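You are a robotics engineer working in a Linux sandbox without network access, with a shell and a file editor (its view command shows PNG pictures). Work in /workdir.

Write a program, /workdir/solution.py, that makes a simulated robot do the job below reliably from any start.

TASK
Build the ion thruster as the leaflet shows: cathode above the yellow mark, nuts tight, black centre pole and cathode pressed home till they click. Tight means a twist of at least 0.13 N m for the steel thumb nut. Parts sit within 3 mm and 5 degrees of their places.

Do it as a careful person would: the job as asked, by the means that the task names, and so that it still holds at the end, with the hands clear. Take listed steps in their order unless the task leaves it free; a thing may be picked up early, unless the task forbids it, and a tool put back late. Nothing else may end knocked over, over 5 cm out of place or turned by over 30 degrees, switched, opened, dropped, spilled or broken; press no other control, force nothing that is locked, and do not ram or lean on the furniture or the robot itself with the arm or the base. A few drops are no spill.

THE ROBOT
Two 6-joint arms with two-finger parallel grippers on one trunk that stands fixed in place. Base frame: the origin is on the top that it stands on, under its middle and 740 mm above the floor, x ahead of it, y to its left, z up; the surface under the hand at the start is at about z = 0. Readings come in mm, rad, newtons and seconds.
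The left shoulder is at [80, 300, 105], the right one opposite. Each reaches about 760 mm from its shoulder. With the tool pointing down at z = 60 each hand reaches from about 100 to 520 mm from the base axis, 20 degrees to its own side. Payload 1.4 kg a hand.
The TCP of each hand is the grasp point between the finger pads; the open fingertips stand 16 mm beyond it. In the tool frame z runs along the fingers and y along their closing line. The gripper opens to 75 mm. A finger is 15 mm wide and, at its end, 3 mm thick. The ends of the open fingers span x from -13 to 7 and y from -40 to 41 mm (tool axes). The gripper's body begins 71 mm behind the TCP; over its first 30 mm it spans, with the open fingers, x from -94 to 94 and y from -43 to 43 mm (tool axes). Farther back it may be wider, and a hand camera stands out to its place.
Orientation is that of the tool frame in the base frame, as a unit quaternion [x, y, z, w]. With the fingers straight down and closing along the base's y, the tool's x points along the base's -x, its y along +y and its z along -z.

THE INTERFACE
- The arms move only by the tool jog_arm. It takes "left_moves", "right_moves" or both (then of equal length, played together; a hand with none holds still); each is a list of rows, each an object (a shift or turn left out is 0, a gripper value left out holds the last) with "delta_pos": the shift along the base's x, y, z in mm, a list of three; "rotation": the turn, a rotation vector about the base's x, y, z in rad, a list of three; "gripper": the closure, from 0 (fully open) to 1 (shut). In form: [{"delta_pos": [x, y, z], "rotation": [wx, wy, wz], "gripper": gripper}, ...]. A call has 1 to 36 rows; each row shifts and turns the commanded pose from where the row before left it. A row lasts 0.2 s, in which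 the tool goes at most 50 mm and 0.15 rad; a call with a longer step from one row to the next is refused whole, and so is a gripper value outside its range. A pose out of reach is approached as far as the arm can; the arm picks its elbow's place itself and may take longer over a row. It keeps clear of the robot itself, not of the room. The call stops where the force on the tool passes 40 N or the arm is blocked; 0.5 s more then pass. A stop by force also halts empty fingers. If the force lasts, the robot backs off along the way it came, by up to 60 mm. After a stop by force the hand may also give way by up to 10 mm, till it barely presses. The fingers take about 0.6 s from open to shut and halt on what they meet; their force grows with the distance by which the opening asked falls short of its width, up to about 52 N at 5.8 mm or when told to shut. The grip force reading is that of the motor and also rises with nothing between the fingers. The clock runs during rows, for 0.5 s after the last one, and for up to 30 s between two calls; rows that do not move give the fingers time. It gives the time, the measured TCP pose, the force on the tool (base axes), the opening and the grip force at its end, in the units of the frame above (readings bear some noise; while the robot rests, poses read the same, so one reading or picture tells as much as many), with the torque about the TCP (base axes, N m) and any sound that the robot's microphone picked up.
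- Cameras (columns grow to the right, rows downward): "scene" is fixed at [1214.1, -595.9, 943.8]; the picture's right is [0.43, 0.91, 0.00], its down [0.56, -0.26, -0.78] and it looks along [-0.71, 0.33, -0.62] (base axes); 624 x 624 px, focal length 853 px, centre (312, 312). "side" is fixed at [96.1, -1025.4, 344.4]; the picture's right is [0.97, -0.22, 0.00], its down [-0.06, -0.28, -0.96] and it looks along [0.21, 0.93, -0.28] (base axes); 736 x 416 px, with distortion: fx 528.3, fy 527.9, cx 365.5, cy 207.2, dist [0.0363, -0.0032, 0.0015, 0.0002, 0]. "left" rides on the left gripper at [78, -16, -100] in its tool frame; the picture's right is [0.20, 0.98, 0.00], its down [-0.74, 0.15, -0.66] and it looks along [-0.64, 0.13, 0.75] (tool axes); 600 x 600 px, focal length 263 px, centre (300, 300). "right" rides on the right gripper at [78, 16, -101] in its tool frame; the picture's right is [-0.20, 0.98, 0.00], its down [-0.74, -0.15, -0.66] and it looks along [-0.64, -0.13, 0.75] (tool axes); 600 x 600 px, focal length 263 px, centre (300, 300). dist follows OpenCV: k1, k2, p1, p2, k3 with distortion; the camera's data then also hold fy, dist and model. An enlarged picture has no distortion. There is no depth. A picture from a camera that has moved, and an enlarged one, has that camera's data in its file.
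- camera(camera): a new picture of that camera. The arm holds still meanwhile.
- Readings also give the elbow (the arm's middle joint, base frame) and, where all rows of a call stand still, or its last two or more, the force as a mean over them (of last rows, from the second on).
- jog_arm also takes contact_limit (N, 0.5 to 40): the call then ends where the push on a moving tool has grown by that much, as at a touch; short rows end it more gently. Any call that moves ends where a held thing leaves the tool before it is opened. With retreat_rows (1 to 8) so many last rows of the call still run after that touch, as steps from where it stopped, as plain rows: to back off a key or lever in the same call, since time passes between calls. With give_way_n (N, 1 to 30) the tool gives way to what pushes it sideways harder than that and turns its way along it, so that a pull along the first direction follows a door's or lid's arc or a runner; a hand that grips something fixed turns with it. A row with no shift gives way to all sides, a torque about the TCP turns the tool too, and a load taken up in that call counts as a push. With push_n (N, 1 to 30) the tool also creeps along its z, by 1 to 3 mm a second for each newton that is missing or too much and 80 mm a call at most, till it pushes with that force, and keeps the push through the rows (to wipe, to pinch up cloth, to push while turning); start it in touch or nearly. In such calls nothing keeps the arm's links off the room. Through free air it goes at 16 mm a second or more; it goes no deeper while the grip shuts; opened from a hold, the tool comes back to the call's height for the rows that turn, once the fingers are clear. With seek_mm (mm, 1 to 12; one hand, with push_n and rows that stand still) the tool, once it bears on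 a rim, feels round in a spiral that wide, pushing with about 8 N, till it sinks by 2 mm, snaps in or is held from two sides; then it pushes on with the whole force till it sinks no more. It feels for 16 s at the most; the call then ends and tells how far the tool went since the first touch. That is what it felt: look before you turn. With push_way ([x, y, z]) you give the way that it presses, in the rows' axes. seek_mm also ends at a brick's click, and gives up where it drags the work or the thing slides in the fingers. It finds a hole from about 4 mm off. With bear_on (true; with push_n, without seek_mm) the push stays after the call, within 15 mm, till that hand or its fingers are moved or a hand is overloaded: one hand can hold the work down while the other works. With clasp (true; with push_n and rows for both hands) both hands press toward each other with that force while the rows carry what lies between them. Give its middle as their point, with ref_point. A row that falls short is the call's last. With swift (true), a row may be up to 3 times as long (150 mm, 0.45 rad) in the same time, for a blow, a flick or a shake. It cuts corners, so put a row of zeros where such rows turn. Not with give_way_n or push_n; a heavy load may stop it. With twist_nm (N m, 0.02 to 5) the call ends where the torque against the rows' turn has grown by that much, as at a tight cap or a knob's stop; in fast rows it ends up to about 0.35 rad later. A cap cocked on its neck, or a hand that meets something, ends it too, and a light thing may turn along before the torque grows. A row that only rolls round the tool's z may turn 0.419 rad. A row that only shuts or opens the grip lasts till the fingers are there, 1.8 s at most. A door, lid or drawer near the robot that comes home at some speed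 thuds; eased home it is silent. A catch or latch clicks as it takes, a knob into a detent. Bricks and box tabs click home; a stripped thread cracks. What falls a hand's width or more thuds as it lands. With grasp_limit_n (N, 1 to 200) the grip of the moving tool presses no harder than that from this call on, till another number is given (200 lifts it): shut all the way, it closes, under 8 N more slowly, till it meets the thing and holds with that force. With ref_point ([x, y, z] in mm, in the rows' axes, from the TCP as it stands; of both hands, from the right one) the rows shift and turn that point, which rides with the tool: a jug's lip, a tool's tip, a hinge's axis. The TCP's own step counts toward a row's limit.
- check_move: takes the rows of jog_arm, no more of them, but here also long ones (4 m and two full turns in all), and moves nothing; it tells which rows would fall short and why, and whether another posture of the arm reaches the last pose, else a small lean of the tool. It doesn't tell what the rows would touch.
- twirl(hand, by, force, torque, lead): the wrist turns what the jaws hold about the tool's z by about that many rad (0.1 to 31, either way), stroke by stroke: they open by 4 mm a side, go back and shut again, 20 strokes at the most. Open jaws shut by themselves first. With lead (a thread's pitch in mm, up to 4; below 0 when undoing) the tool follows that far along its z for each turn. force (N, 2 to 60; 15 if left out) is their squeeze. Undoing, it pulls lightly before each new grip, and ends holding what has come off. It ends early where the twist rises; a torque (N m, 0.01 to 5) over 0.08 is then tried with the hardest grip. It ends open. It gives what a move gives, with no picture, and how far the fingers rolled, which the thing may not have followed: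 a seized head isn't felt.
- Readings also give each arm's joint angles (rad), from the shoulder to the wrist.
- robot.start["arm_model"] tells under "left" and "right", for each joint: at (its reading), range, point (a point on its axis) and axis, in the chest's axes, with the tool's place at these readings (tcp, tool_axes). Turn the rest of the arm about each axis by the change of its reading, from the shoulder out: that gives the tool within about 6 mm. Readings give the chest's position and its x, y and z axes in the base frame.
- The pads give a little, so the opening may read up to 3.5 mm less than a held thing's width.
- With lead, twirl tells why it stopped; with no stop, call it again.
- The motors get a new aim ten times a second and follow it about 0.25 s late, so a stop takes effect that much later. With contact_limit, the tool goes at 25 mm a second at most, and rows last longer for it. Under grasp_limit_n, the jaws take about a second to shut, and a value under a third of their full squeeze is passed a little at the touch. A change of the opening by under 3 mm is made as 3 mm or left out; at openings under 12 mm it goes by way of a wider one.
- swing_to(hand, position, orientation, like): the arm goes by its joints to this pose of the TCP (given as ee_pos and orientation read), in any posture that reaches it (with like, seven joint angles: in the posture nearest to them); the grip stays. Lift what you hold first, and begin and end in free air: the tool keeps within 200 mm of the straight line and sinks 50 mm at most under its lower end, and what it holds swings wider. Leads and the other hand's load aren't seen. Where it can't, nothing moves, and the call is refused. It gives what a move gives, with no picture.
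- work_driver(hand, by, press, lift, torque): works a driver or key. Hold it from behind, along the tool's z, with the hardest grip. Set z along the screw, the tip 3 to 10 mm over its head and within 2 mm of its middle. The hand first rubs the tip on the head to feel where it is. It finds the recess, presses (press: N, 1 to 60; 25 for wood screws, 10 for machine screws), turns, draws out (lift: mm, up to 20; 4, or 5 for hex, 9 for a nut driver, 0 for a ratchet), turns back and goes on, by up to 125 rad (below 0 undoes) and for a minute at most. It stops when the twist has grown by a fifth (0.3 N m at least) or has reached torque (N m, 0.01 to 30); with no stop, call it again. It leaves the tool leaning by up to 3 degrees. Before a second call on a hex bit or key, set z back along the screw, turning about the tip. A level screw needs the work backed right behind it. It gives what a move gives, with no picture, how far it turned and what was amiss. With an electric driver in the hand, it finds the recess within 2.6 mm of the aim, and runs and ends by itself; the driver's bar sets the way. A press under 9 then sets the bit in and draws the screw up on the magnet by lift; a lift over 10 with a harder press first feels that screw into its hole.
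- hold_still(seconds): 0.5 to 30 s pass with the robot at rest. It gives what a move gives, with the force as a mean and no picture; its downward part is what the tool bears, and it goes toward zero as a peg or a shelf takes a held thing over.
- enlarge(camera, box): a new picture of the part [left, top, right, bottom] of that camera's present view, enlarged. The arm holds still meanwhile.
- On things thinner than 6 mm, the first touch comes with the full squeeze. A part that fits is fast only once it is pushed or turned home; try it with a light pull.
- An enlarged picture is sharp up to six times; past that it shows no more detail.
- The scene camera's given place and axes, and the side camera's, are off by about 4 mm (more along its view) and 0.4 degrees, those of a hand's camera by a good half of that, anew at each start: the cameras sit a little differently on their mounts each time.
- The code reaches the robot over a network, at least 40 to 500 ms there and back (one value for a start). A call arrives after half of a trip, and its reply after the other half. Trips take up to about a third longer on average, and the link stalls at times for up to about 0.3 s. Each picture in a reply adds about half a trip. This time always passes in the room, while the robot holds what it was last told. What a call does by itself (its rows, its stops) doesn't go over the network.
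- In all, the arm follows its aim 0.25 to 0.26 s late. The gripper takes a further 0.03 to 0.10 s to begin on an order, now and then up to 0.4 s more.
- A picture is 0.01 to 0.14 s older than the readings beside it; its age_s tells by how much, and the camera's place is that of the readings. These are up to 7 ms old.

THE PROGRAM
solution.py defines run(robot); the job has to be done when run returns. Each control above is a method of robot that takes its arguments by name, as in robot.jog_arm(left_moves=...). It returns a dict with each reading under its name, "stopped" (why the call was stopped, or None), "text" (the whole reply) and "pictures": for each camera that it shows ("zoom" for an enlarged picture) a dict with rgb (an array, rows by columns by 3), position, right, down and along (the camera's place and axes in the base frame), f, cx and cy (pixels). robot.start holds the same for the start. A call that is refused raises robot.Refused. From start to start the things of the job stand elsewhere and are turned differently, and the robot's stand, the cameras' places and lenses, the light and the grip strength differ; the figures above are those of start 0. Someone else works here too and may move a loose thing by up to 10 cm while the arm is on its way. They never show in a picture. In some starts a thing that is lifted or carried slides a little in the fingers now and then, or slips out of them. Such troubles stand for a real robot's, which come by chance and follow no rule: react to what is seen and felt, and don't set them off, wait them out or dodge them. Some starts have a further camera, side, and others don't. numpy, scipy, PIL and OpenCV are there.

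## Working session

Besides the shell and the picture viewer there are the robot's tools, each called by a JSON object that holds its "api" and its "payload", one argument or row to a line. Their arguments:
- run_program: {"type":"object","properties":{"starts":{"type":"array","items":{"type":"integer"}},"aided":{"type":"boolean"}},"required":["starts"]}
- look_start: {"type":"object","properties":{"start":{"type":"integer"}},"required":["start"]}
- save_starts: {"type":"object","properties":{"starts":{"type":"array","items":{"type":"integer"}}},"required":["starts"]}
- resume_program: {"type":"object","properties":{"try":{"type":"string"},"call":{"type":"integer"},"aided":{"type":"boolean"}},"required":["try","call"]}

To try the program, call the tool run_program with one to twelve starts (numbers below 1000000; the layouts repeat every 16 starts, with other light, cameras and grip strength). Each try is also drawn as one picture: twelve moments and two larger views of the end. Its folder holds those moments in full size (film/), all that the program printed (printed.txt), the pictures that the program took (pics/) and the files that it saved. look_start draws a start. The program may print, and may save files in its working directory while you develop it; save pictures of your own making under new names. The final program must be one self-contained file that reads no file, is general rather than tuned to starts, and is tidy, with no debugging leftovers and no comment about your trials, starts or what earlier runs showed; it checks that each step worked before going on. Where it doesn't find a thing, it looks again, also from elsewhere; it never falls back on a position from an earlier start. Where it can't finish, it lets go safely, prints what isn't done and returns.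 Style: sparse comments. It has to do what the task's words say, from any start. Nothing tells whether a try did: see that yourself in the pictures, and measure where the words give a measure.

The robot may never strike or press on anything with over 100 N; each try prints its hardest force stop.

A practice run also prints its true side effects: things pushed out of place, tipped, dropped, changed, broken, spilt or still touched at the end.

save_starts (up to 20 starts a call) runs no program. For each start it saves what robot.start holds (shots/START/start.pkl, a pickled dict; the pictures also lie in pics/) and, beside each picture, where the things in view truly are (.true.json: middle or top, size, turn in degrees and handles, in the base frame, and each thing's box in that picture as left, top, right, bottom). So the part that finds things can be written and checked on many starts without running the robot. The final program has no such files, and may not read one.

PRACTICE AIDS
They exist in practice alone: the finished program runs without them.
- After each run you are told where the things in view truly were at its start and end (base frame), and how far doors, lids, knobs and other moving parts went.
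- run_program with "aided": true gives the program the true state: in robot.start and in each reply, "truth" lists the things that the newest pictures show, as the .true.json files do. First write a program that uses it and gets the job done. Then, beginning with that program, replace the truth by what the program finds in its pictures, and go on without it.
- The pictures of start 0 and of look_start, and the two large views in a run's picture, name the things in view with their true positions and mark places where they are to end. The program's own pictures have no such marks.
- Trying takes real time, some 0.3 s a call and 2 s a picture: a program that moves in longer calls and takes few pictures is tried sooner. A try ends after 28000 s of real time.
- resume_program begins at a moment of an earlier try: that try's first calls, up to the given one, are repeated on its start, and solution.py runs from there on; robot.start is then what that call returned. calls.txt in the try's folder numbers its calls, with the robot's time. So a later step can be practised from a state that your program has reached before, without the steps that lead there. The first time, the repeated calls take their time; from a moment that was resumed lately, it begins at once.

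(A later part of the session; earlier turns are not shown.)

View /workdir/runs/036_start61/film.png

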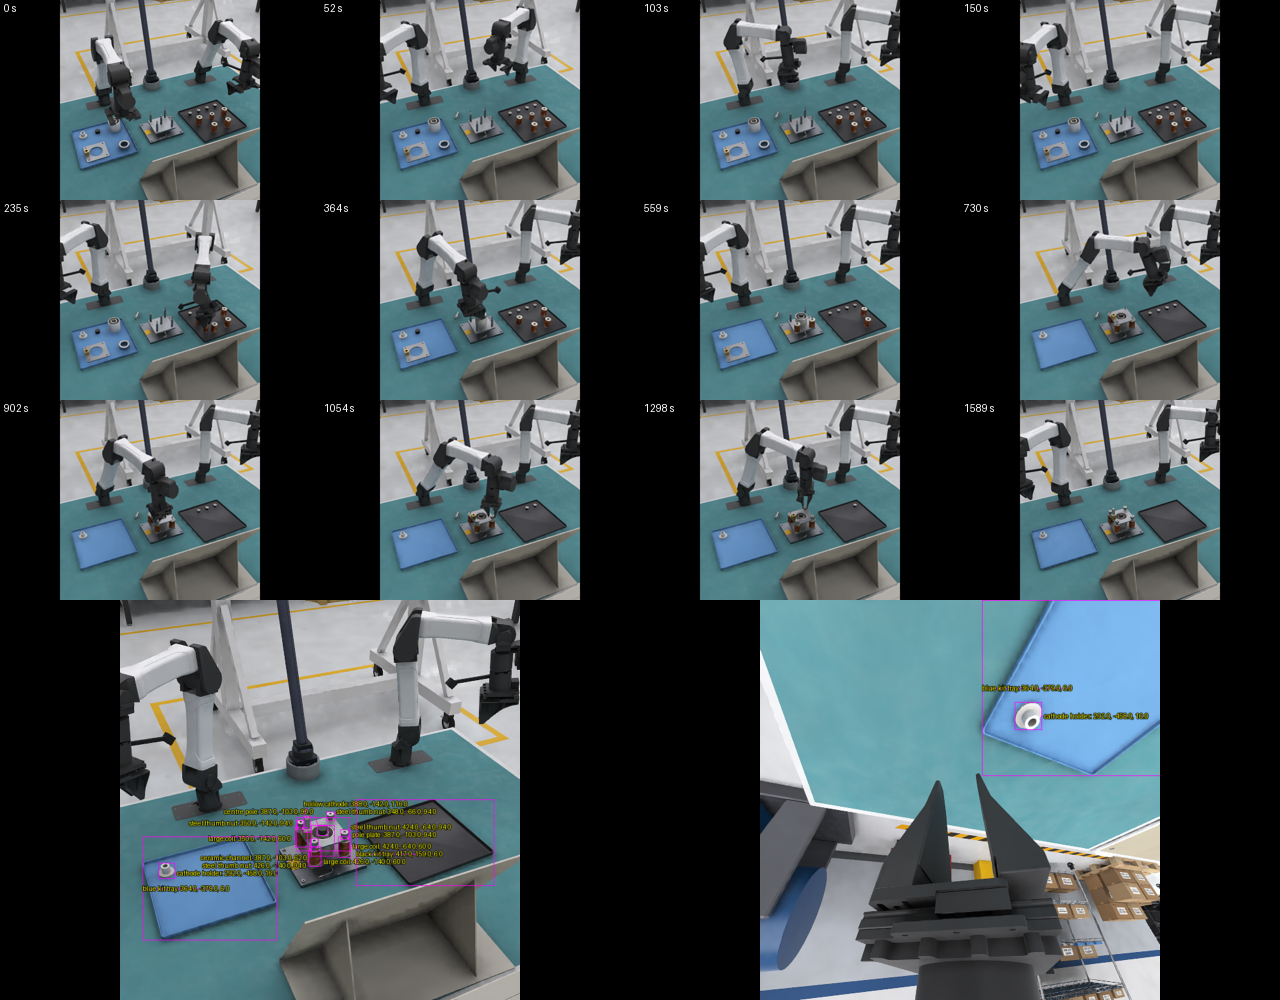

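View /workdir/runs/036_start61/pics/895_zoom.png

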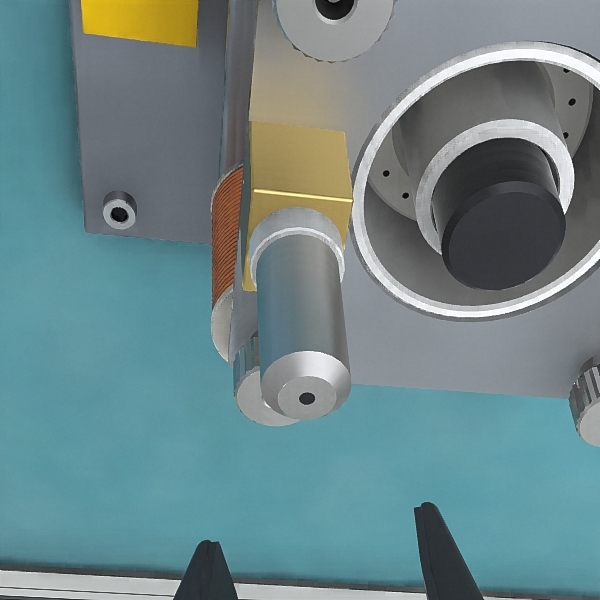

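{"api": "run_program", "payload": {
  "starts": [64,65,66,67,76,77,78,79,7004,7005,7006,7007]
}}

```text
start 64: the program ran to its end; ended at 1090 s after 729 calls; force stops 0; side effects: none; picture: runs/037_start64/film.png
truly, at the start (base frame, mm): small coil middle [337.0, 168.0, 23.0], turned -63.0 degrees; ceramic channel middle [196.0, -317.0, 28.0], turned -86.0 degrees; anode ring middle [332.0, -302.0, 13.0], turned -86.0 degrees; large coil middle [303.0, 235.0, 26.0], turned -63.0 degrees; large coil middle [371.0, 101.0, 26.0], turned -63.0 degrees; large coil middle [386.0, 237.0, 26.0], turned -63.0 degrees; large coil middle [422.0, 166.0, 26.0], turned -63.0 degrees; pole plate middle [322.0, -426.0, 16.0], turned -86.0 degrees; steel thumb nut middle [232.0, 203.0, 12.0], turned -63.0 degrees; steel thumb nut middle [256.0, 156.0, 12.0], turned -63.0 degrees; steel thumb nut middle [279.0, 110.0, 12.0], turned -63.0 degrees; steel thumb nut middle [302.0, 63.0, 12.0], turned -63.0 degrees; centre pole middle [198.0, -399.0, 12.0], turned -86.0 degrees; hollow cathode middle [299.0, -542.0, 8.0], turned -25.0 degrees; black kit tray middle [337.0, 168.0, 6.0], turned -63.0 degrees; blue kit tray middle [269.0, -384.0, 6.0], turned -86.0 degrees
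truly, at the end (base frame, mm): small coil middle [347.0, -105.0, 57.0], turned -93.0 degrees; ceramic channel middle [347.0, -105.0, 62.0], turned 115.0 degrees; anode ring middle [347.0, -105.0, 51.0], turned -56.0 degrees; large coil middle [309.0, -68.0, 60.0], turned -103.0 degrees; large coil middle [386.0, -143.0, 60.0], turned -123.0 degrees; large coil middle [309.0, -144.0, 60.0], turned -153.0 degrees; large coil middle [385.0, -67.0, 60.0], turned 119.0 degrees; pole plate middle [347.0, -105.0, 94.0], turned -89.0 degrees; steel thumb nut middle [310.0, -144.0, 94.0], turned -116.0 degrees; steel thumb nut middle [309.0, -68.0, 94.0], turned -98.0 degrees; steel thumb nut middle [385.0, -67.0, 94.0], turned -94.0 degrees; steel thumb nut middle [386.0, -143.0, 94.0], turned -108.0 degrees; centre pole middle [347.0, -105.0, 90.0], turned -6.0 degrees; hollow cathode middle [347.0, -145.0, 116.0], turned 78.0 degrees; cathode holder middle [202.0, -467.0, 16.0], turned -86.0 degrees; blue kit tray middle [269.0, -384.0, 6.0], turned -86.0 degrees
The thruster is built.

start 65: the program ran to its end; ended at 1515 s after 799 calls; force stops 0; side effects: none; picture: runs/037_start65/film.png
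truly, at the start (base frame, mm): small coil middle [235.0, 80.0, 23.0], turned -32.0 degrees; ceramic channel middle [418.0, -337.0, 28.0], turned -68.0 degrees; anode ring middle [542.0, -281.0, 13.0], turned -68.0 degrees; large coil middle [171.0, 120.0, 26.0], turned -32.0 degrees; large coil middle [298.0, 40.0, 26.0], turned -32.0 degrees; large coil middle [241.0, 165.0, 26.0], turned -32.0 degrees; large coil middle [309.0, 122.0, 26.0], turned -32.0 degrees; pole plate middle [571.0, -402.0, 16.0], turned -68.0 degrees; steel thumb nut middle [127.0, 56.0, 12.0], turned -32.0 degrees; steel thumb nut middle [171.0, 28.0, 12.0], turned -32.0 degrees; steel thumb nut middle [215.0, 0.0, 12.0], turned -32.0 degrees; steel thumb nut middle [259.0, -28.0, 12.0], turned -32.0 degrees; centre pole middle [445.0, -415.0, 12.0], turned -68.0 degrees; hollow cathode middle [622.0, -289.0, 12.0], turned -14.0 degrees; blue kit tray middle [508.0, -379.0, 6.0], turned -68.0 degrees; cathode holder middle [470.0, -478.0, 16.0], turned -68.0 degrees
truly, at the end (base frame, mm): small coil middle [392.0, -139.0, 57.0], turned -72.0 degrees; ceramic channel middle [392.0, -139.0, 62.0], turned -37.0 degrees; anode ring middle [393.0, -140.0, 51.0], turned -47.0 degrees; large coil middle [388.0, -193.0, 60.0], turned -41.0 degrees; large coil middle [445.0, -143.0, 60.0], turned -61.0 degrees; large coil middle [338.0, -135.0, 60.0], turned -81.0 degrees; large coil middle [396.0, -86.0, 60.0], turned -32.0 degrees; pole plate middle [392.0, -140.0, 94.0], turned -49.0 degrees; steel thumb nut middle [388.0, -193.0, 94.0], turned -111.0 degrees; steel thumb nut middle [338.0, -135.0, 94.0], turned -85.0 degrees; steel thumb nut middle [396.0, -85.0, 94.0], turned -77.0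 degrees; steel thumb nut middle [445.0, -143.0, 94.0], turned -60.0 degrees; centre pole middle [392.0, -139.0, 90.0], turned -27.0 degrees; hollow cathode middle [417.0, -170.0, 116.0], turned 121.0 degrees; cathode holder middle [470.0, -478.0, 16.0], turned -68.0 degrees; blue kit tray middle [508.0, -379.0, 6.0], turned -68.0 degrees
The thruster is built.

start 66: the program ran to its end; ended at 1210 s after 713 calls; force stops 0; side effects: none; picture: runs/037_start66/film.png
truly, at the start (base frame, mm): small coil middle [245.0, -69.0, 23.0], turned -66.0 degrees; ceramic channel middle [366.0, -485.0, 28.0], turned -83.0 degrees; anode ring middle [501.0, -461.0, 13.0], turned -83.0 degrees; large coil middle [215.0, 0.0, 26.0], turned -66.0 degrees; large coil middle [275.0, -137.0, 26.0], turned -66.0 degrees; large coil middle [297.0, -2.0, 26.0], turned -66.0 degrees; large coil middle [330.0, -75.0, 26.0], turned -66.0 degrees; pole plate middle [498.0, -586.0, 16.0], turned -83.0 degrees; steel thumb nut middle [142.0, -29.0, 12.0], turned -66.0 degrees; steel thumb nut middle [163.0, -76.0, 12.0], turned -66.0 degrees; steel thumb nut middle [184.0, -124.0, 12.0], turned -66.0 degrees; steel thumb nut middle [205.0, -171.0, 12.0], turned -66.0 degrees; centre pole middle [373.0, -567.0, 12.0], turned -83.0 degrees; hollow cathode middle [366.0, -653.0, 12.0], turned 49.0 degrees; cathode holder middle [383.0, -633.0, 16.0], turned -83.0 degrees; blue kit tray middle [443.0, -548.0, 6.0], turned -83.0 degrees
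truly, at the end (base frame, mm): small coil middle [371.0, -285.0, 57.0], turned -115.0 degrees; ceramic channel middle [371.0, -285.0, 62.0], turned -57.0 degrees; anode ring middle [370.0, -285.0, 51.0], turned -58.0 degrees; large coil middle [336.0, -326.0, 60.0], turned -81.0 degrees; large coil middle [412.0, -320.0, 60.0], turned -113.0 degrees; large coil middle [330.0, -250.0, 60.0], turned -152.0 degrees; large coil middle [405.0, -244.0, 60.0], turned -101.0 degrees; pole plate middle [370.0, -285.0, 94.0], turned -85.0 degrees; steel thumb nut middle [336.0, -326.0, 94.0], turned -156.0 degrees; steel thumb nut middle [330.0, -250.0, 94.0], turned -139.0 degrees; steel thumb nut middle [406.0, -244.0, 94.0], turned -140.0 degrees; steel thumb nut middle [412.0, -320.0, 94.0], turned -113.0 degrees; centre pole middle [371.0, -285.0, 90.0], turned -38.0 degrees; hollow cathode middle [373.0, -324.0, 116.0], turned 88.0 degrees; cathode holder middle [385.0, -632.0, 16.0], turned -83.0 degrees; blue kit tray middle [444.0, -547.0, 6.0], turned -82.0 degrees
Trouble: the ceramic channel is not where it was
The thruster is built.

start 67: the program ran to its end; ended at 1155 s after 792 calls; force stops 0; side effects: none; picture: runs/037_start67/film.png
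truly, at the start (base frame, mm): small coil middle [406.0, 188.0, 23.0], turned -92.0 degrees; ceramic channel middle [240.0, -222.0, 28.0], turned -97.0 degrees; anode ring middle [375.0, -233.0, 13.0], turned -97.0 degrees; large coil middle [409.0, 263.0, 26.0], turned -92.0 degrees; large coil middle [403.0, 113.0, 26.0], turned -92.0 degrees; large coil middle [483.0, 225.0, 26.0], turned -92.0 degrees; large coil middle [479.0, 145.0, 26.0], turned -92.0 degrees; pole plate middle [343.0, -352.0, 16.0], turned -97.0 degrees; steel thumb nut middle [331.0, 270.0, 12.0], turned -92.0 degrees; steel thumb nut middle [329.0, 218.0, 12.0], turned -92.0 degrees; steel thumb nut middle [327.0, 166.0, 12.0], turned -92.0 degrees; steel thumb nut middle [325.0, 114.0, 12.0], turned -92.0 degrees; centre pole middle [226.0, -303.0, 12.0], turned -97.0 degrees; hollow cathode middle [272.0, -137.0, 8.0], turned -82.0 degrees; blue kit tray middle [298.0, -302.0, 6.0], turned -97.0 degrees; black kit tray middle [406.0, 188.0, 6.0], turned -92.0 degrees
truly, at the end (base frame, mm): small coil middle [357.0, -49.0, 57.0], turned -127.0 degrees; ceramic channel middle [358.0, -49.0, 62.0], turned -72.0 degrees; anode ring middle [358.0, -49.0, 51.0], turned -72.0 degrees; large coil middle [316.0, -83.0, 60.0], turned 32.0 degrees; large coil middle [392.0, -90.0, 60.0], turned -117.0 degrees; large coil middle [322.0, -8.0, 60.0], turned -127.0 degrees; large coil middle [399.0, -14.0, 60.0], turned 92.0 degrees; pole plate middle [358.0, -49.0, 94.0], turned -95.0 degrees; steel thumb nut middle [316.0, -84.0, 94.0], turned -164.0 degrees; steel thumb nut middle [322.0, -8.0, 94.0], turned -152.0 degrees; steel thumb nut middle [398.0, -14.0, 94.0], turned -143.0 degrees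; steel thumb nut middle [392.0, -90.0, 94.0], turned -131.0 degrees; centre pole middle [357.0, -49.0, 90.0], turned -41.0 degrees; hollow cathode middle [355.0, -89.0, 116.0], turned -27.0 degrees; cathode holder middle [218.0, -371.0, 16.0], turned -97.0 degrees; blue kit tray middle [298.0, -302.0, 6.0], turned -97.0 degrees
Trouble: the ceramic channel is not where it was
The thruster is built.

start 76: the program ran to its end; ended at 995 s after 693 calls; force stops 0; side effects: none; picture: runs/037_start76/film.png
truly, at the start (base frame, mm): small coil middle [279.0, 14.0, 23.0], turned -68.0 degrees; ceramic channel middle [218.0, -423.0, 28.0], turned -114.0 degrees; anode ring middle [345.0, -473.0, 13.0], turned -114.0 degrees; large coil middle [251.0, 84.0, 26.0], turned -68.0 degrees; large coil middle [307.0, -56.0, 26.0], turned -68.0 degrees; large coil middle [334.0, 79.0, 26.0], turned -68.0 degrees; large coil middle [363.0, 5.0, 26.0], turned -68.0 degrees; pole plate middle [279.0, -578.0, 16.0], turned -114.0 degrees; steel thumb nut middle [178.0, 58.0, 12.0], turned -68.0 degrees; steel thumb nut middle [197.0, 9.0, 12.0], turned -68.0 degrees; steel thumb nut middle [216.0, -39.0, 12.0], turned -68.0 degrees; steel thumb nut middle [235.0, -87.0, 12.0], turned -68.0 degrees; centre pole middle [181.0, -497.0, 12.0], turned -114.0 degrees; hollow cathode middle [211.0, -552.0, 12.0], turned 121.0 degrees; leaflet middle [653.0, -266.0, 133.0], turned -89.0 degrees; blue kit tray middle [251.0, -517.0, 6.0], turned -114.0 degrees
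truly, at the end (base frame, mm): small coil middle [376.0, -257.0, 57.0], turned -120.0 degrees; ceramic channel middle [376.0, -257.0, 62.0], turned -65.0 degrees; anode ring middle [376.0, -257.0, 51.0], turned -78.0 degrees; large coil middle [337.0, -295.0, 60.0], turned -88.0 degrees; large coil middle [413.0, -296.0, 60.0], turned -109.0 degrees; large coil middle [339.0, -218.0, 60.0], turned -149.0 degrees; large coil middle [415.0, -220.0, 60.0], turned -99.0 degrees; pole plate middle [376.0, -257.0, 94.0], turned -91.0 degrees; steel thumb nut middle [337.0, -295.0, 94.0], turned -161.0 degrees; steel thumb nut middle [339.0, -219.0, 94.0], turned -142.0 degrees; steel thumb nut middle [415.0, -220.0, 94.0], turned -127.0 degrees; steel thumb nut middle [413.0, -296.0, 94.0], turned -124.0 degrees; centre pole middle [376.0, -257.0, 90.0], turned -45.0 degrees; hollow cathode middle [375.0, -297.0, 116.0], turned -157.0 degrees; cathode holder middle [154.0, -559.0, 16.0], turned -114.0 degrees; blue kit tray middle [251.0, -517.0, 6.0], turned -114.0 degrees
The thruster is built.

start 77: the program ran to its end; ended at 1201 s after 830 calls; force stops 0; side effects: none; picture: runs/037_start77/film.png
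truly, at the start (base frame, mm): small coil middle [416.0, 160.0, 23.0], turned -86.0 degrees; ceramic channel middle [295.0, -308.0, 28.0], turned -89.0 degrees; anode ring middle [431.0, -301.0, 13.0], turned -89.0 degrees; large coil middle [412.0, 234.0, 26.0], turned -86.0 degrees; large coil middle [421.0, 85.0, 26.0], turned -86.0 degrees; large coil middle [489.0, 204.0, 26.0], turned -86.0 degrees; large coil middle [494.0, 124.0, 26.0], turned -86.0 degrees; pole plate middle [414.0, -424.0, 16.0], turned -89.0 degrees; steel thumb nut middle [334.0, 233.0, 12.0], turned -86.0 degrees; steel thumb nut middle [337.0, 181.0, 12.0], turned -86.0 degrees; steel thumb nut middle [340.0, 129.0, 12.0], turned -86.0 degrees; steel thumb nut middle [344.0, 77.0, 12.0], turned -86.0 degrees; centre pole middle [292.0, -390.0, 12.0], turned -89.0 degrees; hollow cathode middle [246.0, -179.0, 8.0], turned 65.0 degrees; blue kit tray middle [364.0, -379.0, 6.0], turned -89.0 degrees; black kit tray middle [416.0, 160.0, 6.0], turned -86.0 degrees
truly, at the end (base frame, mm): small coil middle [388.0, -103.0, 57.0], turned -115.0 degrees; ceramic channel middle [387.0, -103.0, 62.0], turned -58.0 degrees; anode ring middle [387.0, -103.0, 51.0], turned 131.0 degrees; large coil middle [350.0, -142.0, 60.0], turned -175.0 degrees; large coil middle [426.0, -140.0, 60.0], turned -145.0 degrees; large coil middle [348.0, -66.0, 60.0], turned -125.0 degrees; large coil middle [424.0, -64.0, 60.0], turned -175.0 degrees; pole plate middle [387.0, -103.0, 94.0], turned -88.0 degrees; steel thumb nut middle [350.0, -142.0, 94.0], turned -130.0 degrees; steel thumb nut middle [348.0, -66.0, 94.0], turned -158.0 degrees; steel thumb nut middle [424.0, -64.0, 94.0], turned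 -141.0 degrees; steel thumb nut middle [426.0, -140.0, 94.0], turned -117.0 degrees; centre pole middle [387.0, -103.0, 90.0], turned -38.0 degrees; hollow cathode middle [388.0, -143.0, 116.0], turned -144.0 degrees; cathode holder middle [292.0, -458.0, 16.0], turned -89.0 degrees; blue kit tray middle [364.0, -379.0, 6.0], turned -89.0 degrees
Trouble: the thumb nut is not where it was
The thruster is built.

start 78: the program ran to its end; ended at 1473 s after 780 calls; force stops 0; side effects: none; picture: runs/037_start78/film.png
truly, at the start (base frame, mm): small coil middle [332.0, 284.0, 23.0], turned -88.0 degrees; ceramic channel middle [325.0, -133.0, 28.0], turned -87.0 degrees; anode ring middle [460.0, -120.0, 13.0], turned -87.0 degrees; large coil middle [330.0, 359.0, 26.0], turned -88.0 degrees; large coil middle [335.0, 209.0, 26.0], turned -88.0 degrees; large coil middle [406.0, 327.0, 26.0], turned -88.0 degrees; large coil middle [408.0, 247.0, 26.0], turned -88.0 degrees; pole plate middle [449.0, -243.0, 16.0], turned -87.0 degrees; steel thumb nut middle [252.0, 360.0, 12.0], turned -88.0 degrees; steel thumb nut middle [253.0, 308.0, 12.0], turned -88.0 degrees; steel thumb nut middle [255.0, 256.0, 12.0], turned -88.0 degrees; steel thumb nut middle [257.0, 204.0, 12.0], turned -88.0 degrees; centre pole middle [325.0, -215.0, 12.0], turned -87.0 degrees; hollow cathode middle [203.0, -258.0, 8.0], turned -170.0 degrees; black kit tray middle [332.0, 284.0, 6.0], turned -88.0 degrees; cathode holder middle [329.0, -283.0, 16.0], turned -87.0 degrees
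truly, at the end (base frame, mm): small coil middle [344.0, 9.0, 57.0], turned -132.0 degrees; ceramic channel middle [344.0, 9.0, 62.0], turned -72.0 degrees; anode ring middle [344.0, 9.0, 51.0], turned -62.0 degrees; large coil middle [308.0, -31.0, 60.0], turned 157.0 degrees; large coil middle [384.0, -26.0, 60.0], turned -113.0 degrees; large coil middle [303.0, 45.0, 60.0], turned -144.0 degrees; large coil middle [380.0, 50.0, 60.0], turned -83.0 degrees; pole plate middle [344.0, 10.0, 94.0], turned -86.0 degrees; steel thumb nut middle [309.0, -31.0, 94.0], turned 180.0 degrees; steel thumb nut middle [304.0, 45.0, 94.0], turned -151.0 degrees; steel thumb nut middle [380.0, 50.0, 94.0], turned -127.0 degrees; steel thumb nut middle [385.0, -26.0, 94.0], turned -110.0 degrees; centre pole middle [344.0, 10.0, 90.0], turned -63.0 degrees; hollow cathode middle [346.0, -30.0, 116.0], turned -124.0 degrees; cathode holder middle [329.0, -283.0, 16.0], turned -87.0 degrees; black kit tray middle [332.0, 284.0, 6.0], turned -88.0 degrees
Trouble: the small coil is not where it was
The thruster is built.

start 79: the program ran to its end; ended at 1295 s after 758 calls; force stops 0; side effects: none; picture: runs/037_start79/film.png
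truly, at the start (base frame, mm): small coil middle [376.0, 96.0, 23.0], turned -111.0 degrees; ceramic channel middle [235.0, -278.0, 28.0], turned -109.0 degrees; anode ring middle [366.0, -317.0, 13.0], turned -109.0 degrees; large coil middle [402.0, 166.0, 26.0], turned -111.0 degrees; large coil middle [349.0, 25.0, 26.0], turned -111.0 degrees; large coil middle [460.0, 107.0, 26.0], turned -111.0 degrees; large coil middle [432.0, 32.0, 26.0], turned -111.0 degrees; pole plate middle [309.0, -427.0, 16.0], turned -109.0 degrees; steel thumb nut middle [331.0, 196.0, 12.0], turned -111.0 degrees; steel thumb nut middle [312.0, 147.0, 12.0], turned -111.0 degrees; steel thumb nut middle [294.0, 99.0, 12.0], turned -111.0 degrees; steel thumb nut middle [275.0, 50.0, 12.0], turned -111.0 degrees; centre pole middle [205.0, -354.0, 12.0], turned -109.0 degrees; hollow cathode middle [167.0, -394.0, 12.0], turned -90.0 degrees; blue kit tray middle [276.0, -368.0, 6.0], turned -109.0 degrees; black kit tray middle [376.0, 96.0, 6.0], turned -111.0 degrees
truly, at the end (base frame, mm): small coil middle [375.0, -145.0, 57.0], turned -137.0 degrees; ceramic channel middle [375.0, -145.0, 62.0], turned -85.0 degrees; anode ring middle [375.0, -146.0, 51.0], turned 24.0 degrees; large coil middle [333.0, -179.0, 60.0], turned 173.0 degrees; large coil middle [409.0, -187.0, 60.0], turned -167.0 degrees; large coil middle [341.0, -104.0, 60.0], turned -136.0 degrees; large coil middle [417.0, -111.0, 60.0], turned -127.0 degrees; pole plate middle [375.0, -146.0, 94.0], turned -96.0 degrees; steel thumb nut middle [333.0, -179.0, 94.0], turned -165.0 degrees; steel thumb nut middle [341.0, -103.0, 94.0], turned -151.0 degrees; steel thumb nut middle [417.0, -111.0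, 94.0], turned -156.0 degrees; steel thumb nut middle [409.0, -187.0, 94.0], turned -153.0 degrees; centre pole middle [375.0, -145.0, 90.0], turned -53.0 degrees; hollow cathode middle [371.0, -185.0, 116.0], turned -134.0 degrees; cathode holder middle [183.0, -420.0, 16.0], turned -109.0 degrees; blue kit tray middle [276.0, -368.0, 6.0], turned -109.0 degrees
Trouble: the anode ring is not where it was
Trouble: the pole plate slipped out of the fingers
The thruster is built.

start 7004: the program ran to its end; ended at 1095 s after 686 calls; force stops 0; side effects: none; picture: runs/037_start7004/film.png
truly, at the start (base frame, mm): small coil middle [279.0, 14.0, 23.0], turned -68.0 degrees; ceramic channel middle [218.0, -423.0, 28.0], turned -114.0 degrees; anode ring middle [345.0, -473.0, 13.0], turned -114.0 degrees; large coil middle [251.0, 84.0, 26.0], turned -68.0 degrees; large coil middle [307.0, -56.0, 26.0], turned -68.0 degrees; large coil middle [334.0, 79.0, 26.0], turned -68.0 degrees; large coil middle [363.0, 5.0, 26.0], turned -68.0 degrees; pole plate middle [279.0, -578.0, 16.0], turned -114.0 degrees; steel thumb nut middle [178.0, 58.0, 12.0], turned -68.0 degrees; steel thumb nut middle [197.0, 9.0, 12.0], turned -68.0 degrees; steel thumb nut middle [216.0, -39.0, 12.0], turned -68.0 degrees; steel thumb nut middle [235.0, -87.0, 12.0], turned -68.0 degrees; centre pole middle [181.0, -497.0, 12.0], turned -114.0 degrees; hollow cathode middle [211.0, -552.0, 12.0], turned 121.0 degrees; leaflet middle [653.0, -266.0, 133.0], turned -89.0 degrees; blue kit tray middle [251.0, -517.0, 6.0], turned -114.0 degrees
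truly, at the end (base frame, mm): small coil middle [376.0, -257.0, 57.0], turned -121.0 degrees; ceramic channel middle [376.0, -257.0, 62.0], turned -65.0 degrees; anode ring middle [376.0, -257.0, 51.0], turned -75.0 degrees; large coil middle [337.0, -295.0, 60.0], turned -89.0 degrees; large coil middle [413.0, -296.0, 60.0], turned -120.0 degrees; large coil middle [339.0, -218.0, 60.0], turned -150.0 degrees; large coil middle [415.0, -220.0, 60.0], turned -100.0 degrees; pole plate middle [377.0, -257.0, 94.0], turned -91.0 degrees; steel thumb nut middle [337.0, -295.0, 94.0], turned -163.0 degrees; steel thumb nut middle [339.0, -219.0, 94.0], turned -139.0 degrees; steel thumb nut middle [415.0, -220.0, 94.0], turned -127.0 degrees; steel thumb nut middle [413.0, -296.0, 94.0], turned -132.0 degrees; centre pole middle [376.0, -257.0, 90.0], turned -46.0 degrees; hollow cathode middle [376.0, -296.0, 116.0], turned -157.0 degrees; cathode holder middle [154.0, -559.0, 16.0], turned -114.0 degrees; blue kit tray middle [251.0, -517.0, 6.0], turned -114.0 degrees
The thruster is built.

start 7005: the program ran to its end; ended at 1321 s after 793 calls; force stops 0; side effects: none; picture: runs/037_start7005/film.png
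truly, at the start (base frame, mm): small coil middle [416.0, 160.0, 23.0], turned -86.0 degrees; ceramic channel middle [295.0, -308.0, 28.0], turned -89.0 degrees; anode ring middle [431.0, -301.0, 13.0], turned -89.0 degrees; large coil middle [412.0, 234.0, 26.0], turned -86.0 degrees; large coil middle [421.0, 85.0, 26.0], turned -86.0 degrees; large coil middle [489.0, 204.0, 26.0], turned -86.0 degrees; large coil middle [494.0, 124.0, 26.0], turned -86.0 degrees; pole plate middle [414.0, -424.0, 16.0], turned -89.0 degrees; steel thumb nut middle [334.0, 233.0, 12.0], turned -86.0 degrees; steel thumb nut middle [337.0, 181.0, 12.0], turned -86.0 degrees; steel thumb nut middle [340.0, 129.0, 12.0], turned -86.0 degrees; steel thumb nut middle [344.0, 77.0, 12.0], turned -86.0 degrees; centre pole middle [292.0, -390.0, 12.0], turned -89.0 degrees; hollow cathode middle [246.0, -179.0, 8.0], turned 65.0 degrees; blue kit tray middle [364.0, -379.0, 6.0], turned -89.0 degrees; black kit tray middle [416.0, 160.0, 6.0], turned -86.0 degrees
truly, at the end (base frame, mm): small coil middle [387.0, -103.0, 57.0], turned -115.0 degrees; ceramic channel middle [388.0, -103.0, 62.0], turned -58.0 degrees; anode ring middle [388.0, -103.0, 51.0], turned 129.0 degrees; large coil middle [350.0, -142.0, 60.0], turned -175.0 degrees; large coil middle [426.0, -140.0, 60.0], turned -144.0 degrees; large coil middle [348.0, -66.0, 60.0], turned -125.0 degrees; large coil middle [424.0, -64.0, 60.0], turned -175.0 degrees; pole plate middle [387.0, -103.0, 94.0], turned -88.0 degrees; steel thumb nut middle [350.0, -142.0, 94.0], turned -145.0 degrees; steel thumb nut middle [348.0, -66.0, 94.0], turned -144.0 degrees; steel thumb nut middle [424.0, -64.0, 94.0], turned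 -134.0 degrees; steel thumb nut middle [426.0, -140.0, 94.0], turned -115.0 degrees; centre pole middle [387.0, -103.0, 90.0], turned -38.0 degrees; hollow cathode middle [388.0, -142.0, 116.0], turned -148.0 degrees; cathode holder middle [292.0, -458.0, 16.0], turned -89.0 degrees; blue kit tray middle [364.0, -379.0, 6.0], turned -89.0 degrees
The thruster is built.

start 7006: the program ran to its end; ended at 1239 s after 720 calls; force stops 0; side effects: none; picture: runs/037_start7006/film.png
truly, at the start (base frame, mm): small coil middle [332.0, 284.0, 23.0], turned -88.0 degrees; ceramic channel middle [325.0, -133.0, 28.0], turned -87.0 degrees; anode ring middle [460.0, -120.0, 13.0], turned -87.0 degrees; large coil middle [330.0, 359.0, 26.0], turned -88.0 degrees; large coil middle [335.0, 209.0, 26.0], turned -88.0 degrees; large coil middle [406.0, 327.0, 26.0], turned -88.0 degrees; large coil middle [408.0, 247.0, 26.0], turned -88.0 degrees; pole plate middle [449.0, -243.0, 16.0], turned -87.0 degrees; steel thumb nut middle [252.0, 360.0, 12.0], turned -88.0 degrees; steel thumb nut middle [253.0, 308.0, 12.0], turned -88.0 degrees; steel thumb nut middle [255.0, 256.0, 12.0], turned -88.0 degrees; steel thumb nut middle [257.0, 204.0, 12.0], turned -88.0 degrees; centre pole middle [325.0, -215.0, 12.0], turned -87.0 degrees; hollow cathode middle [203.0, -258.0, 8.0], turned -170.0 degrees; black kit tray middle [332.0, 284.0, 6.0], turned -88.0 degrees; cathode holder middle [329.0, -283.0, 16.0], turned -87.0 degrees
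truly, at the end (base frame, mm): small coil middle [344.0, 10.0, 57.0], turned -134.0 degrees; ceramic channel middle [344.0, 10.0, 62.0], turned -73.0 degrees; anode ring middle [344.0, 10.0, 51.0], turned -63.0 degrees; large coil middle [309.0, -30.0, 60.0], turned 156.0 degrees; large coil middle [385.0, -25.0, 60.0], turned -114.0 degrees; large coil middle [304.0, 45.0, 60.0], turned -144.0 degrees; large coil middle [380.0, 50.0, 60.0], turned -74.0 degrees; pole plate middle [344.0, 10.0, 94.0], turned -86.0 degrees; steel thumb nut middle [309.0, -31.0, 94.0], turned 92.0 degrees; steel thumb nut middle [304.0, 45.0, 94.0], turned -156.0 degrees; steel thumb nut middle [380.0, 50.0, 94.0], turned -123.0 degrees; steel thumb nut middle [385.0, -26.0, 94.0], turned -111.0 degrees; centre pole middle [344.0, 10.0, 90.0], turned -63.0 degrees; hollow cathode middle [346.0, -30.0, 116.0], turned -127.0 degrees; cathode holder middle [329.0, -283.0, 16.0], turned -87.0 degrees; black kit tray middle [332.0, 284.0, 6.0], turned -88.0 degrees
The thruster is built.

start 7007: the program ran to its end; ended at 1182 s after 766 calls; force stops 0; side effects: none; picture: runs/037_start7007/film.png
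truly, at the start (base frame, mm): small coil middle [376.0, 96.0, 23.0], turned -111.0 degrees; ceramic channel middle [235.0, -278.0, 28.0], turned -109.0 degrees; anode ring middle [366.0, -317.0, 13.0], turned -109.0 degrees; large coil middle [402.0, 166.0, 26.0], turned -111.0 degrees; large coil middle [349.0, 25.0, 26.0], turned -111.0 degrees; large coil middle [460.0, 107.0, 26.0], turned -111.0 degrees; large coil middle [432.0, 32.0, 26.0], turned -111.0 degrees; pole plate middle [309.0, -427.0, 16.0], turned -109.0 degrees; steel thumb nut middle [331.0, 196.0, 12.0], turned -111.0 degrees; steel thumb nut middle [312.0, 147.0, 12.0], turned -111.0 degrees; steel thumb nut middle [294.0, 99.0, 12.0], turned -111.0 degrees; steel thumb nut middle [275.0, 50.0, 12.0], turned -111.0 degrees; centre pole middle [205.0, -354.0, 12.0], turned -109.0 degrees; hollow cathode middle [167.0, -394.0, 12.0], turned -90.0 degrees; blue kit tray middle [276.0, -368.0, 6.0], turned -109.0 degrees; black kit tray middle [376.0, 96.0, 6.0], turned -111.0 degrees
truly, at the end (base frame, mm): small coil middle [376.0, -145.0, 57.0], turned -137.0 degrees; ceramic channel middle [376.0, -146.0, 62.0], turned -85.0 degrees; anode ring middle [376.0, -146.0, 51.0], turned 20.0 degrees; large coil middle [334.0, -179.0, 60.0], turned 173.0 degrees; large coil middle [409.0, -187.0, 60.0], turned -167.0 degrees; large coil middle [342.0, -103.0, 60.0], turned -136.0 degrees; large coil middle [417.0, -111.0, 60.0], turned -127.0 degrees; pole plate middle [376.0, -145.0, 94.0], turned -96.0 degrees; steel thumb nut middle [333.0, -179.0, 94.0], turned -165.0 degrees; steel thumb nut middle [341.0, -103.0, 94.0], turned 75.0 degrees; steel thumb nut middle [417.0, -111.0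, 94.0], turned 56.0 degrees; steel thumb nut middle [409.0, -187.0, 94.0], turned -152.0 degrees; centre pole middle [375.0, -145.0, 90.0], turned -55.0 degrees; hollow cathode middle [371.0, -184.0, 116.0], turned -106.0 degrees; cathode holder middle [183.0, -420.0, 16.0], turned -109.0 degrees; blue kit tray middle [276.0, -368.0, 6.0], turned -109.0 degrees
The thruster is built.
```

```bash
cd /workdir && head -c 600 runs/037_start79/calls.txt; echo; echo ...; tail -n 5 runs/037_start79/calls.txt | cut -c1-300; echo; cut -d' ' -f1-8 runs/037_start79/calls.txt | awk '{$1="";$2="";print}' | sed 's/[0-9.]\+//g' | sort | uniq -c | sort -rn | head; grep -n -iE "click|snap|twist" solution.py | head -40
```

```text
1 3.5 s jog_arm
2 4.7 s jog_arm
3 4.9 s enlarge
4 6.2 s jog_arm
5 6.5 s enlarge
6 10.2 s jog_arm
7 11.3 s jog_arm
8 11.5 s enlarge
9 12.8 s jog_arm
10 13.1 s enlarge
11 18.0 s jog_arm
12 18.2 s camera
13 22.6 s jog_arm
14 22.8 s enlarge
15 25.7 s jog_arm
16 25.9 s enlarge
17 30.9 s jog_arm
18 36.6 s jog_arm
19 36.9 s enlarge
20 40.7 s jog_arm
21 40.9 s enlarge
22 43.2 s jog_arm
23 43.5 s enlarge
24 46.4 s jog_arm
25 46.7 s enlarge
26 47.3 s camera
27 48.5 s enlarge
28 49.0 s enlarge
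29 49.5 s enlarge
30 50.1 s enlarge
31 51.0 s enlarge
32 51.8 s enlarge
33 52.7 s enlarge
34 53.6 s enlarge
35 5
...
754 1286.9 s jog_arm
755 1287.2 s enlarge
756 1289.6 s jog_arm
757 1293.8 s jog_arm
758 1294.9 s jog_arm

    541   s jog_arm
    183   s enlarge
     34   s camera
729:        self.gap, self.twist = reply[self.side + "_finger_gap"], reply[self.side + "_ft_torque"][2]
1126:        for nod, twist in product((-5, 0, 5), (-4, 0, 4)) if self.anchored else ():
1127:            T = pic.tool @ pitch(nod * DEG) @ yaw(twist * DEG) @ inv(pic.tool) @ self.origin()
1485:        self.part, self.clicked = None, False
1744:TIGHT, TWIST = 0.13, 0.2
1858:        """Turns the nut on; tells how far, and whether the twist rose."""
1865:        turned = self.swing(end, 1.2, within=np.inf, twist_nm=TWIST, swift=swift)
1866:        hard = "torque grew" in (arm.reply["stopped"] or "") or arm.twist > TIGHT + 0.05
1910:        seat.part, seat.clicked = part, "snap" in arm.heard
1928:            seat.clicked |= "snap" in arm.heard
1929:            if seat.clicked:
1933:        if not (self.examine(arm, seat, 0) and seat.clicked):
1934:            raise Trouble(f"the {kind.name} did not click home")
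```

View /workdir/runs/037_start79/film.png

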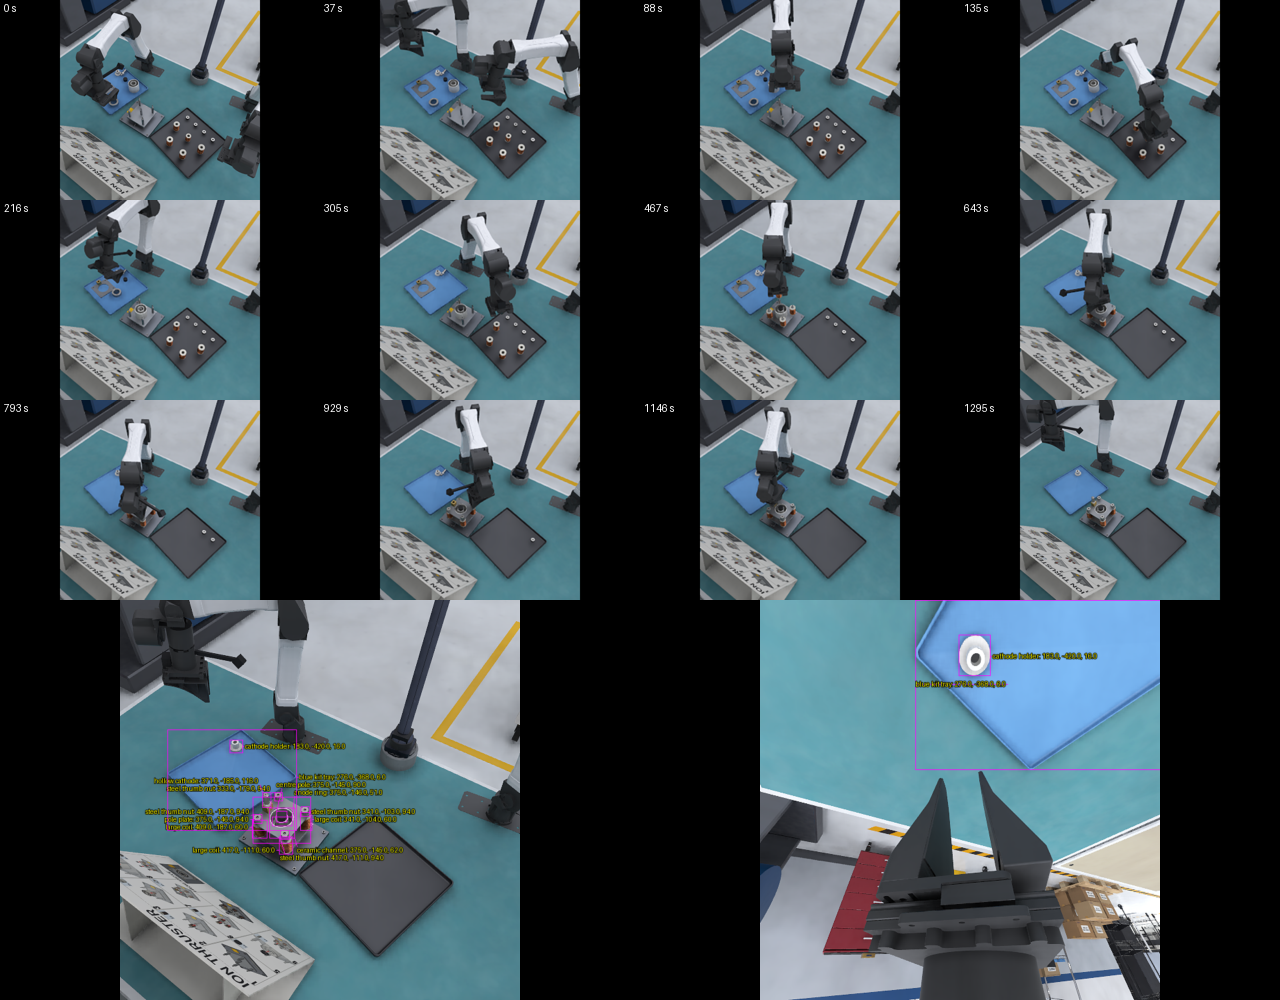

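```bash
cd /workdir && sed -n 1855,2003p solution.py; cmp solution.py runs/037_start79/solution.py && cmp solution.py runs/036_start52/solution.py && echo same; grep -l "not where it was" runs/03[67]_*/printed.txt | wc -l; grep -H "Trouble" runs/03[67]_*/printed.txt | grep -v "not where it was"; grep -l "The thruster is built" runs/03[67]_*/printed.txt | wc -l
```

```text
        return start - self.turn_of(self.arm.tool)

    def stroke(self, length=np.inf, swift=True):
        """Turns the nut on; tells how far, and whether the twist rose."""
        arm = self.arm
        end = max(self.end, self.start - length)
        self.swing(self.start, swift=True)
        arm.shut()
        if abs(arm.gap - NUT.width + 1) > 3:
            raise Trouble("the nut is not between the fingers")
        turned = self.swing(end, 1.2, within=np.inf, twist_nm=TWIST, swift=swift)
        hard = "torque grew" in (arm.reply["stopped"] or "") or arm.twist > TIGHT + 0.05
        arm.open(self.GAP)
        return turned, hard


class Builder(Handler):
    def examine(self, arm, seat, proud):
        """Makes sure that the part shows in its seat and tells whether about so much above it; in doubt, it looks from elsewhere."""
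        world, part, least = self.world, seat.part, np.inf
        for q in [None, *islice(viewpoints(world, arm, seat.pose(world)[:3, 3]), 2)]:
            if q is not None:
                self.travel(arm, q)
            pic = arm.zoom(Body(part.shape, seat.pose(world)).points, 30)
            world.sight_thruster(pic)
            body = Body(part.shape, seat.pose(world) @ shift(0, 0, proud))
            found = fit(pic, body, spread([0.5, 0.5, 2], 0.5), world.blockers(arm, part))
            off = offset(inv(seat.pose(world)) @ found.pose)
            least = min(least, off[2] if found.score > 0.5 else np.inf)
            if least < proud + 2.5:
                part.pose = inv(world.origin()) @ body.pose
                if seat.kind in (CHANNEL, PLATE):
                    part.pose = part.pose @ shift(*off[:2], 0) @ yaw(off[5])
                return True
        if least > seat.proud + 2.5:
            world.built.remove(part)
            seat.part = None
            raise Lost(Part(part.kind, seat.pose(world)), "is not in its place")
        return False

    def mount(self, seat):
        world = self.world
        arm = self.fetch(seat)
        part = arm.held
        try:
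            stance = self.bring(arm, lambda: seat.site(world))
            arm.follow(between([arm.q, stance.above])[1:])
            arm.heard.clear()
            Fitting(world, arm, seat, stance).insert()
            self.let_go(arm, stance.gap)
        except Lost:
            if norm((part.pose - seat.pose(world))[:2, 3]) > 8:
                raise
            self.let_go(arm, seat.kind.width + 8)
        part.pose = inv(world.origin()) @ seat.pose(world) @ shift(0, 0, seat.proud)
        seat.part, seat.clicked = part, "snap" in arm.heard
        world.built.append(part)
        self.examine(arm, seat, seat.proud)

    def press(self, seat):
        world, kind = self.world, seat.kind
        site = Site(world, kind, seat.pose(world) @ shift(0, 0, seat.proud), 22, (-kind.width / 2,), [seat.part], 1.0)
        way = serve(self.arms, pokes_at(kind), [site])
        if not way:
            raise Trouble(f"the {kind.name} can't be reached from above")
        arm, poke = way.arm, inv(site.poses[0]) @ way.stance.tool
        self.descend(arm, way.stance)
        for height in (12, 3):
            self.sight(arm)
            arm.move(seat.pose(world) @ shift(0, 0, seat.proud + height) @ poke, contact_limit=10)
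        arm.heard.clear()
        for force in (14, 23, 30):
            arm.jog([{}] * 8, push_n=force, push_way=[0, 0, -1])
            seat.clicked |= "snap" in arm.heard
            if seat.clicked:
                break
        arm.move(shift(0, 0, 22) @ way.stance.tool)
        arm.open(kind.width + 14)
        if not (self.examine(arm, seat, 0) and seat.clicked):
            raise Trouble(f"the {kind.name} did not click home")

    def tighten(self, seat):
        wrench = Wrench(self.world, self.arms, seat)
        arm, entry = wrench.arm, wrench.entry
        self.descend(arm, entry)
        self.sight(arm)
        arm.move(shift(0, 0, 10) @ entry.tool, entry.tool, contact_limit=10)
        total, tight = 0.0, False
        with suppress(Trouble):
            while not tight and total < 8 * 2 * np.pi:
                turned, hard = wrench.stroke()
                total += max(turned, 1.0)
                tight = hard and wrench.stroke(0.8, False)[1]
        arm.open(wrench.GAP)
        wrench.swing(wrench.turn_of(entry.tool), swift=True)
        arm.move(shift(0, 0, 25) @ entry.tool)
        seat.part.pose = seat.local
        if not (self.examine(arm, seat, 0) and tight):
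            raise Trouble("the nut is not tight")

    def install(self, seat):
        if not seat.part:
            self.mount(seat)
        if seat.kind in (POLE, CATHODE):
            self.press(seat)
        if seat.kind is NUT:
            self.tighten(seat)

    def recover(self):
        """Frees the hands after a step that went wrong."""
        for arm in self.arms:
            if arm.squeezing and not arm.held:
                arm.open(arm.gap + 8)
            arm.rise(self.world.safe_height())
            if arm.held:
                self.put_aside(arm)

    def withdraw(self):
        self.recover()
        for arm in self.arms:
            self.park(arm)

    def persist(self, step, *args):
        """Tells whether the step worked within a dozen attempts and an hour."""
        deadline = self.clock + 3600
        for attempt in range(12):
            try:
                if attempt:
                    self.recover()
                step(*args)
                return True
            except Exception as trouble:  # whatever went wrong, the hands are freed next
                print(f"Trouble: {trouble}")
                if isinstance(trouble, Lost):
                    self.world.forget(trouble.part)
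            if self.clock > deadline:
                break
        return False


def run(robot):
    builder, seats = Builder(robot), leaflet()
    if builder.persist(builder.survey):
        while seats and builder.persist(builder.install, seats[0]):
            del seats[0]
    left = [f"fit the {seat.kind.name}" for seat in seats]
    if not builder.persist(builder.withdraw):
        left.append("clear the hands")
    print("Not done: " + ", ".join(left) if left else "The thruster is built.")
same
12
runs/036_start58/printed.txt:Trouble: the large coil slipped out of the fingers
runs/036_start58/printed.txt:Trouble: the large coil slipped out of the fingers
runs/037_start79/printed.txt:Trouble: the pole plate slipped out of the fingers
24
```

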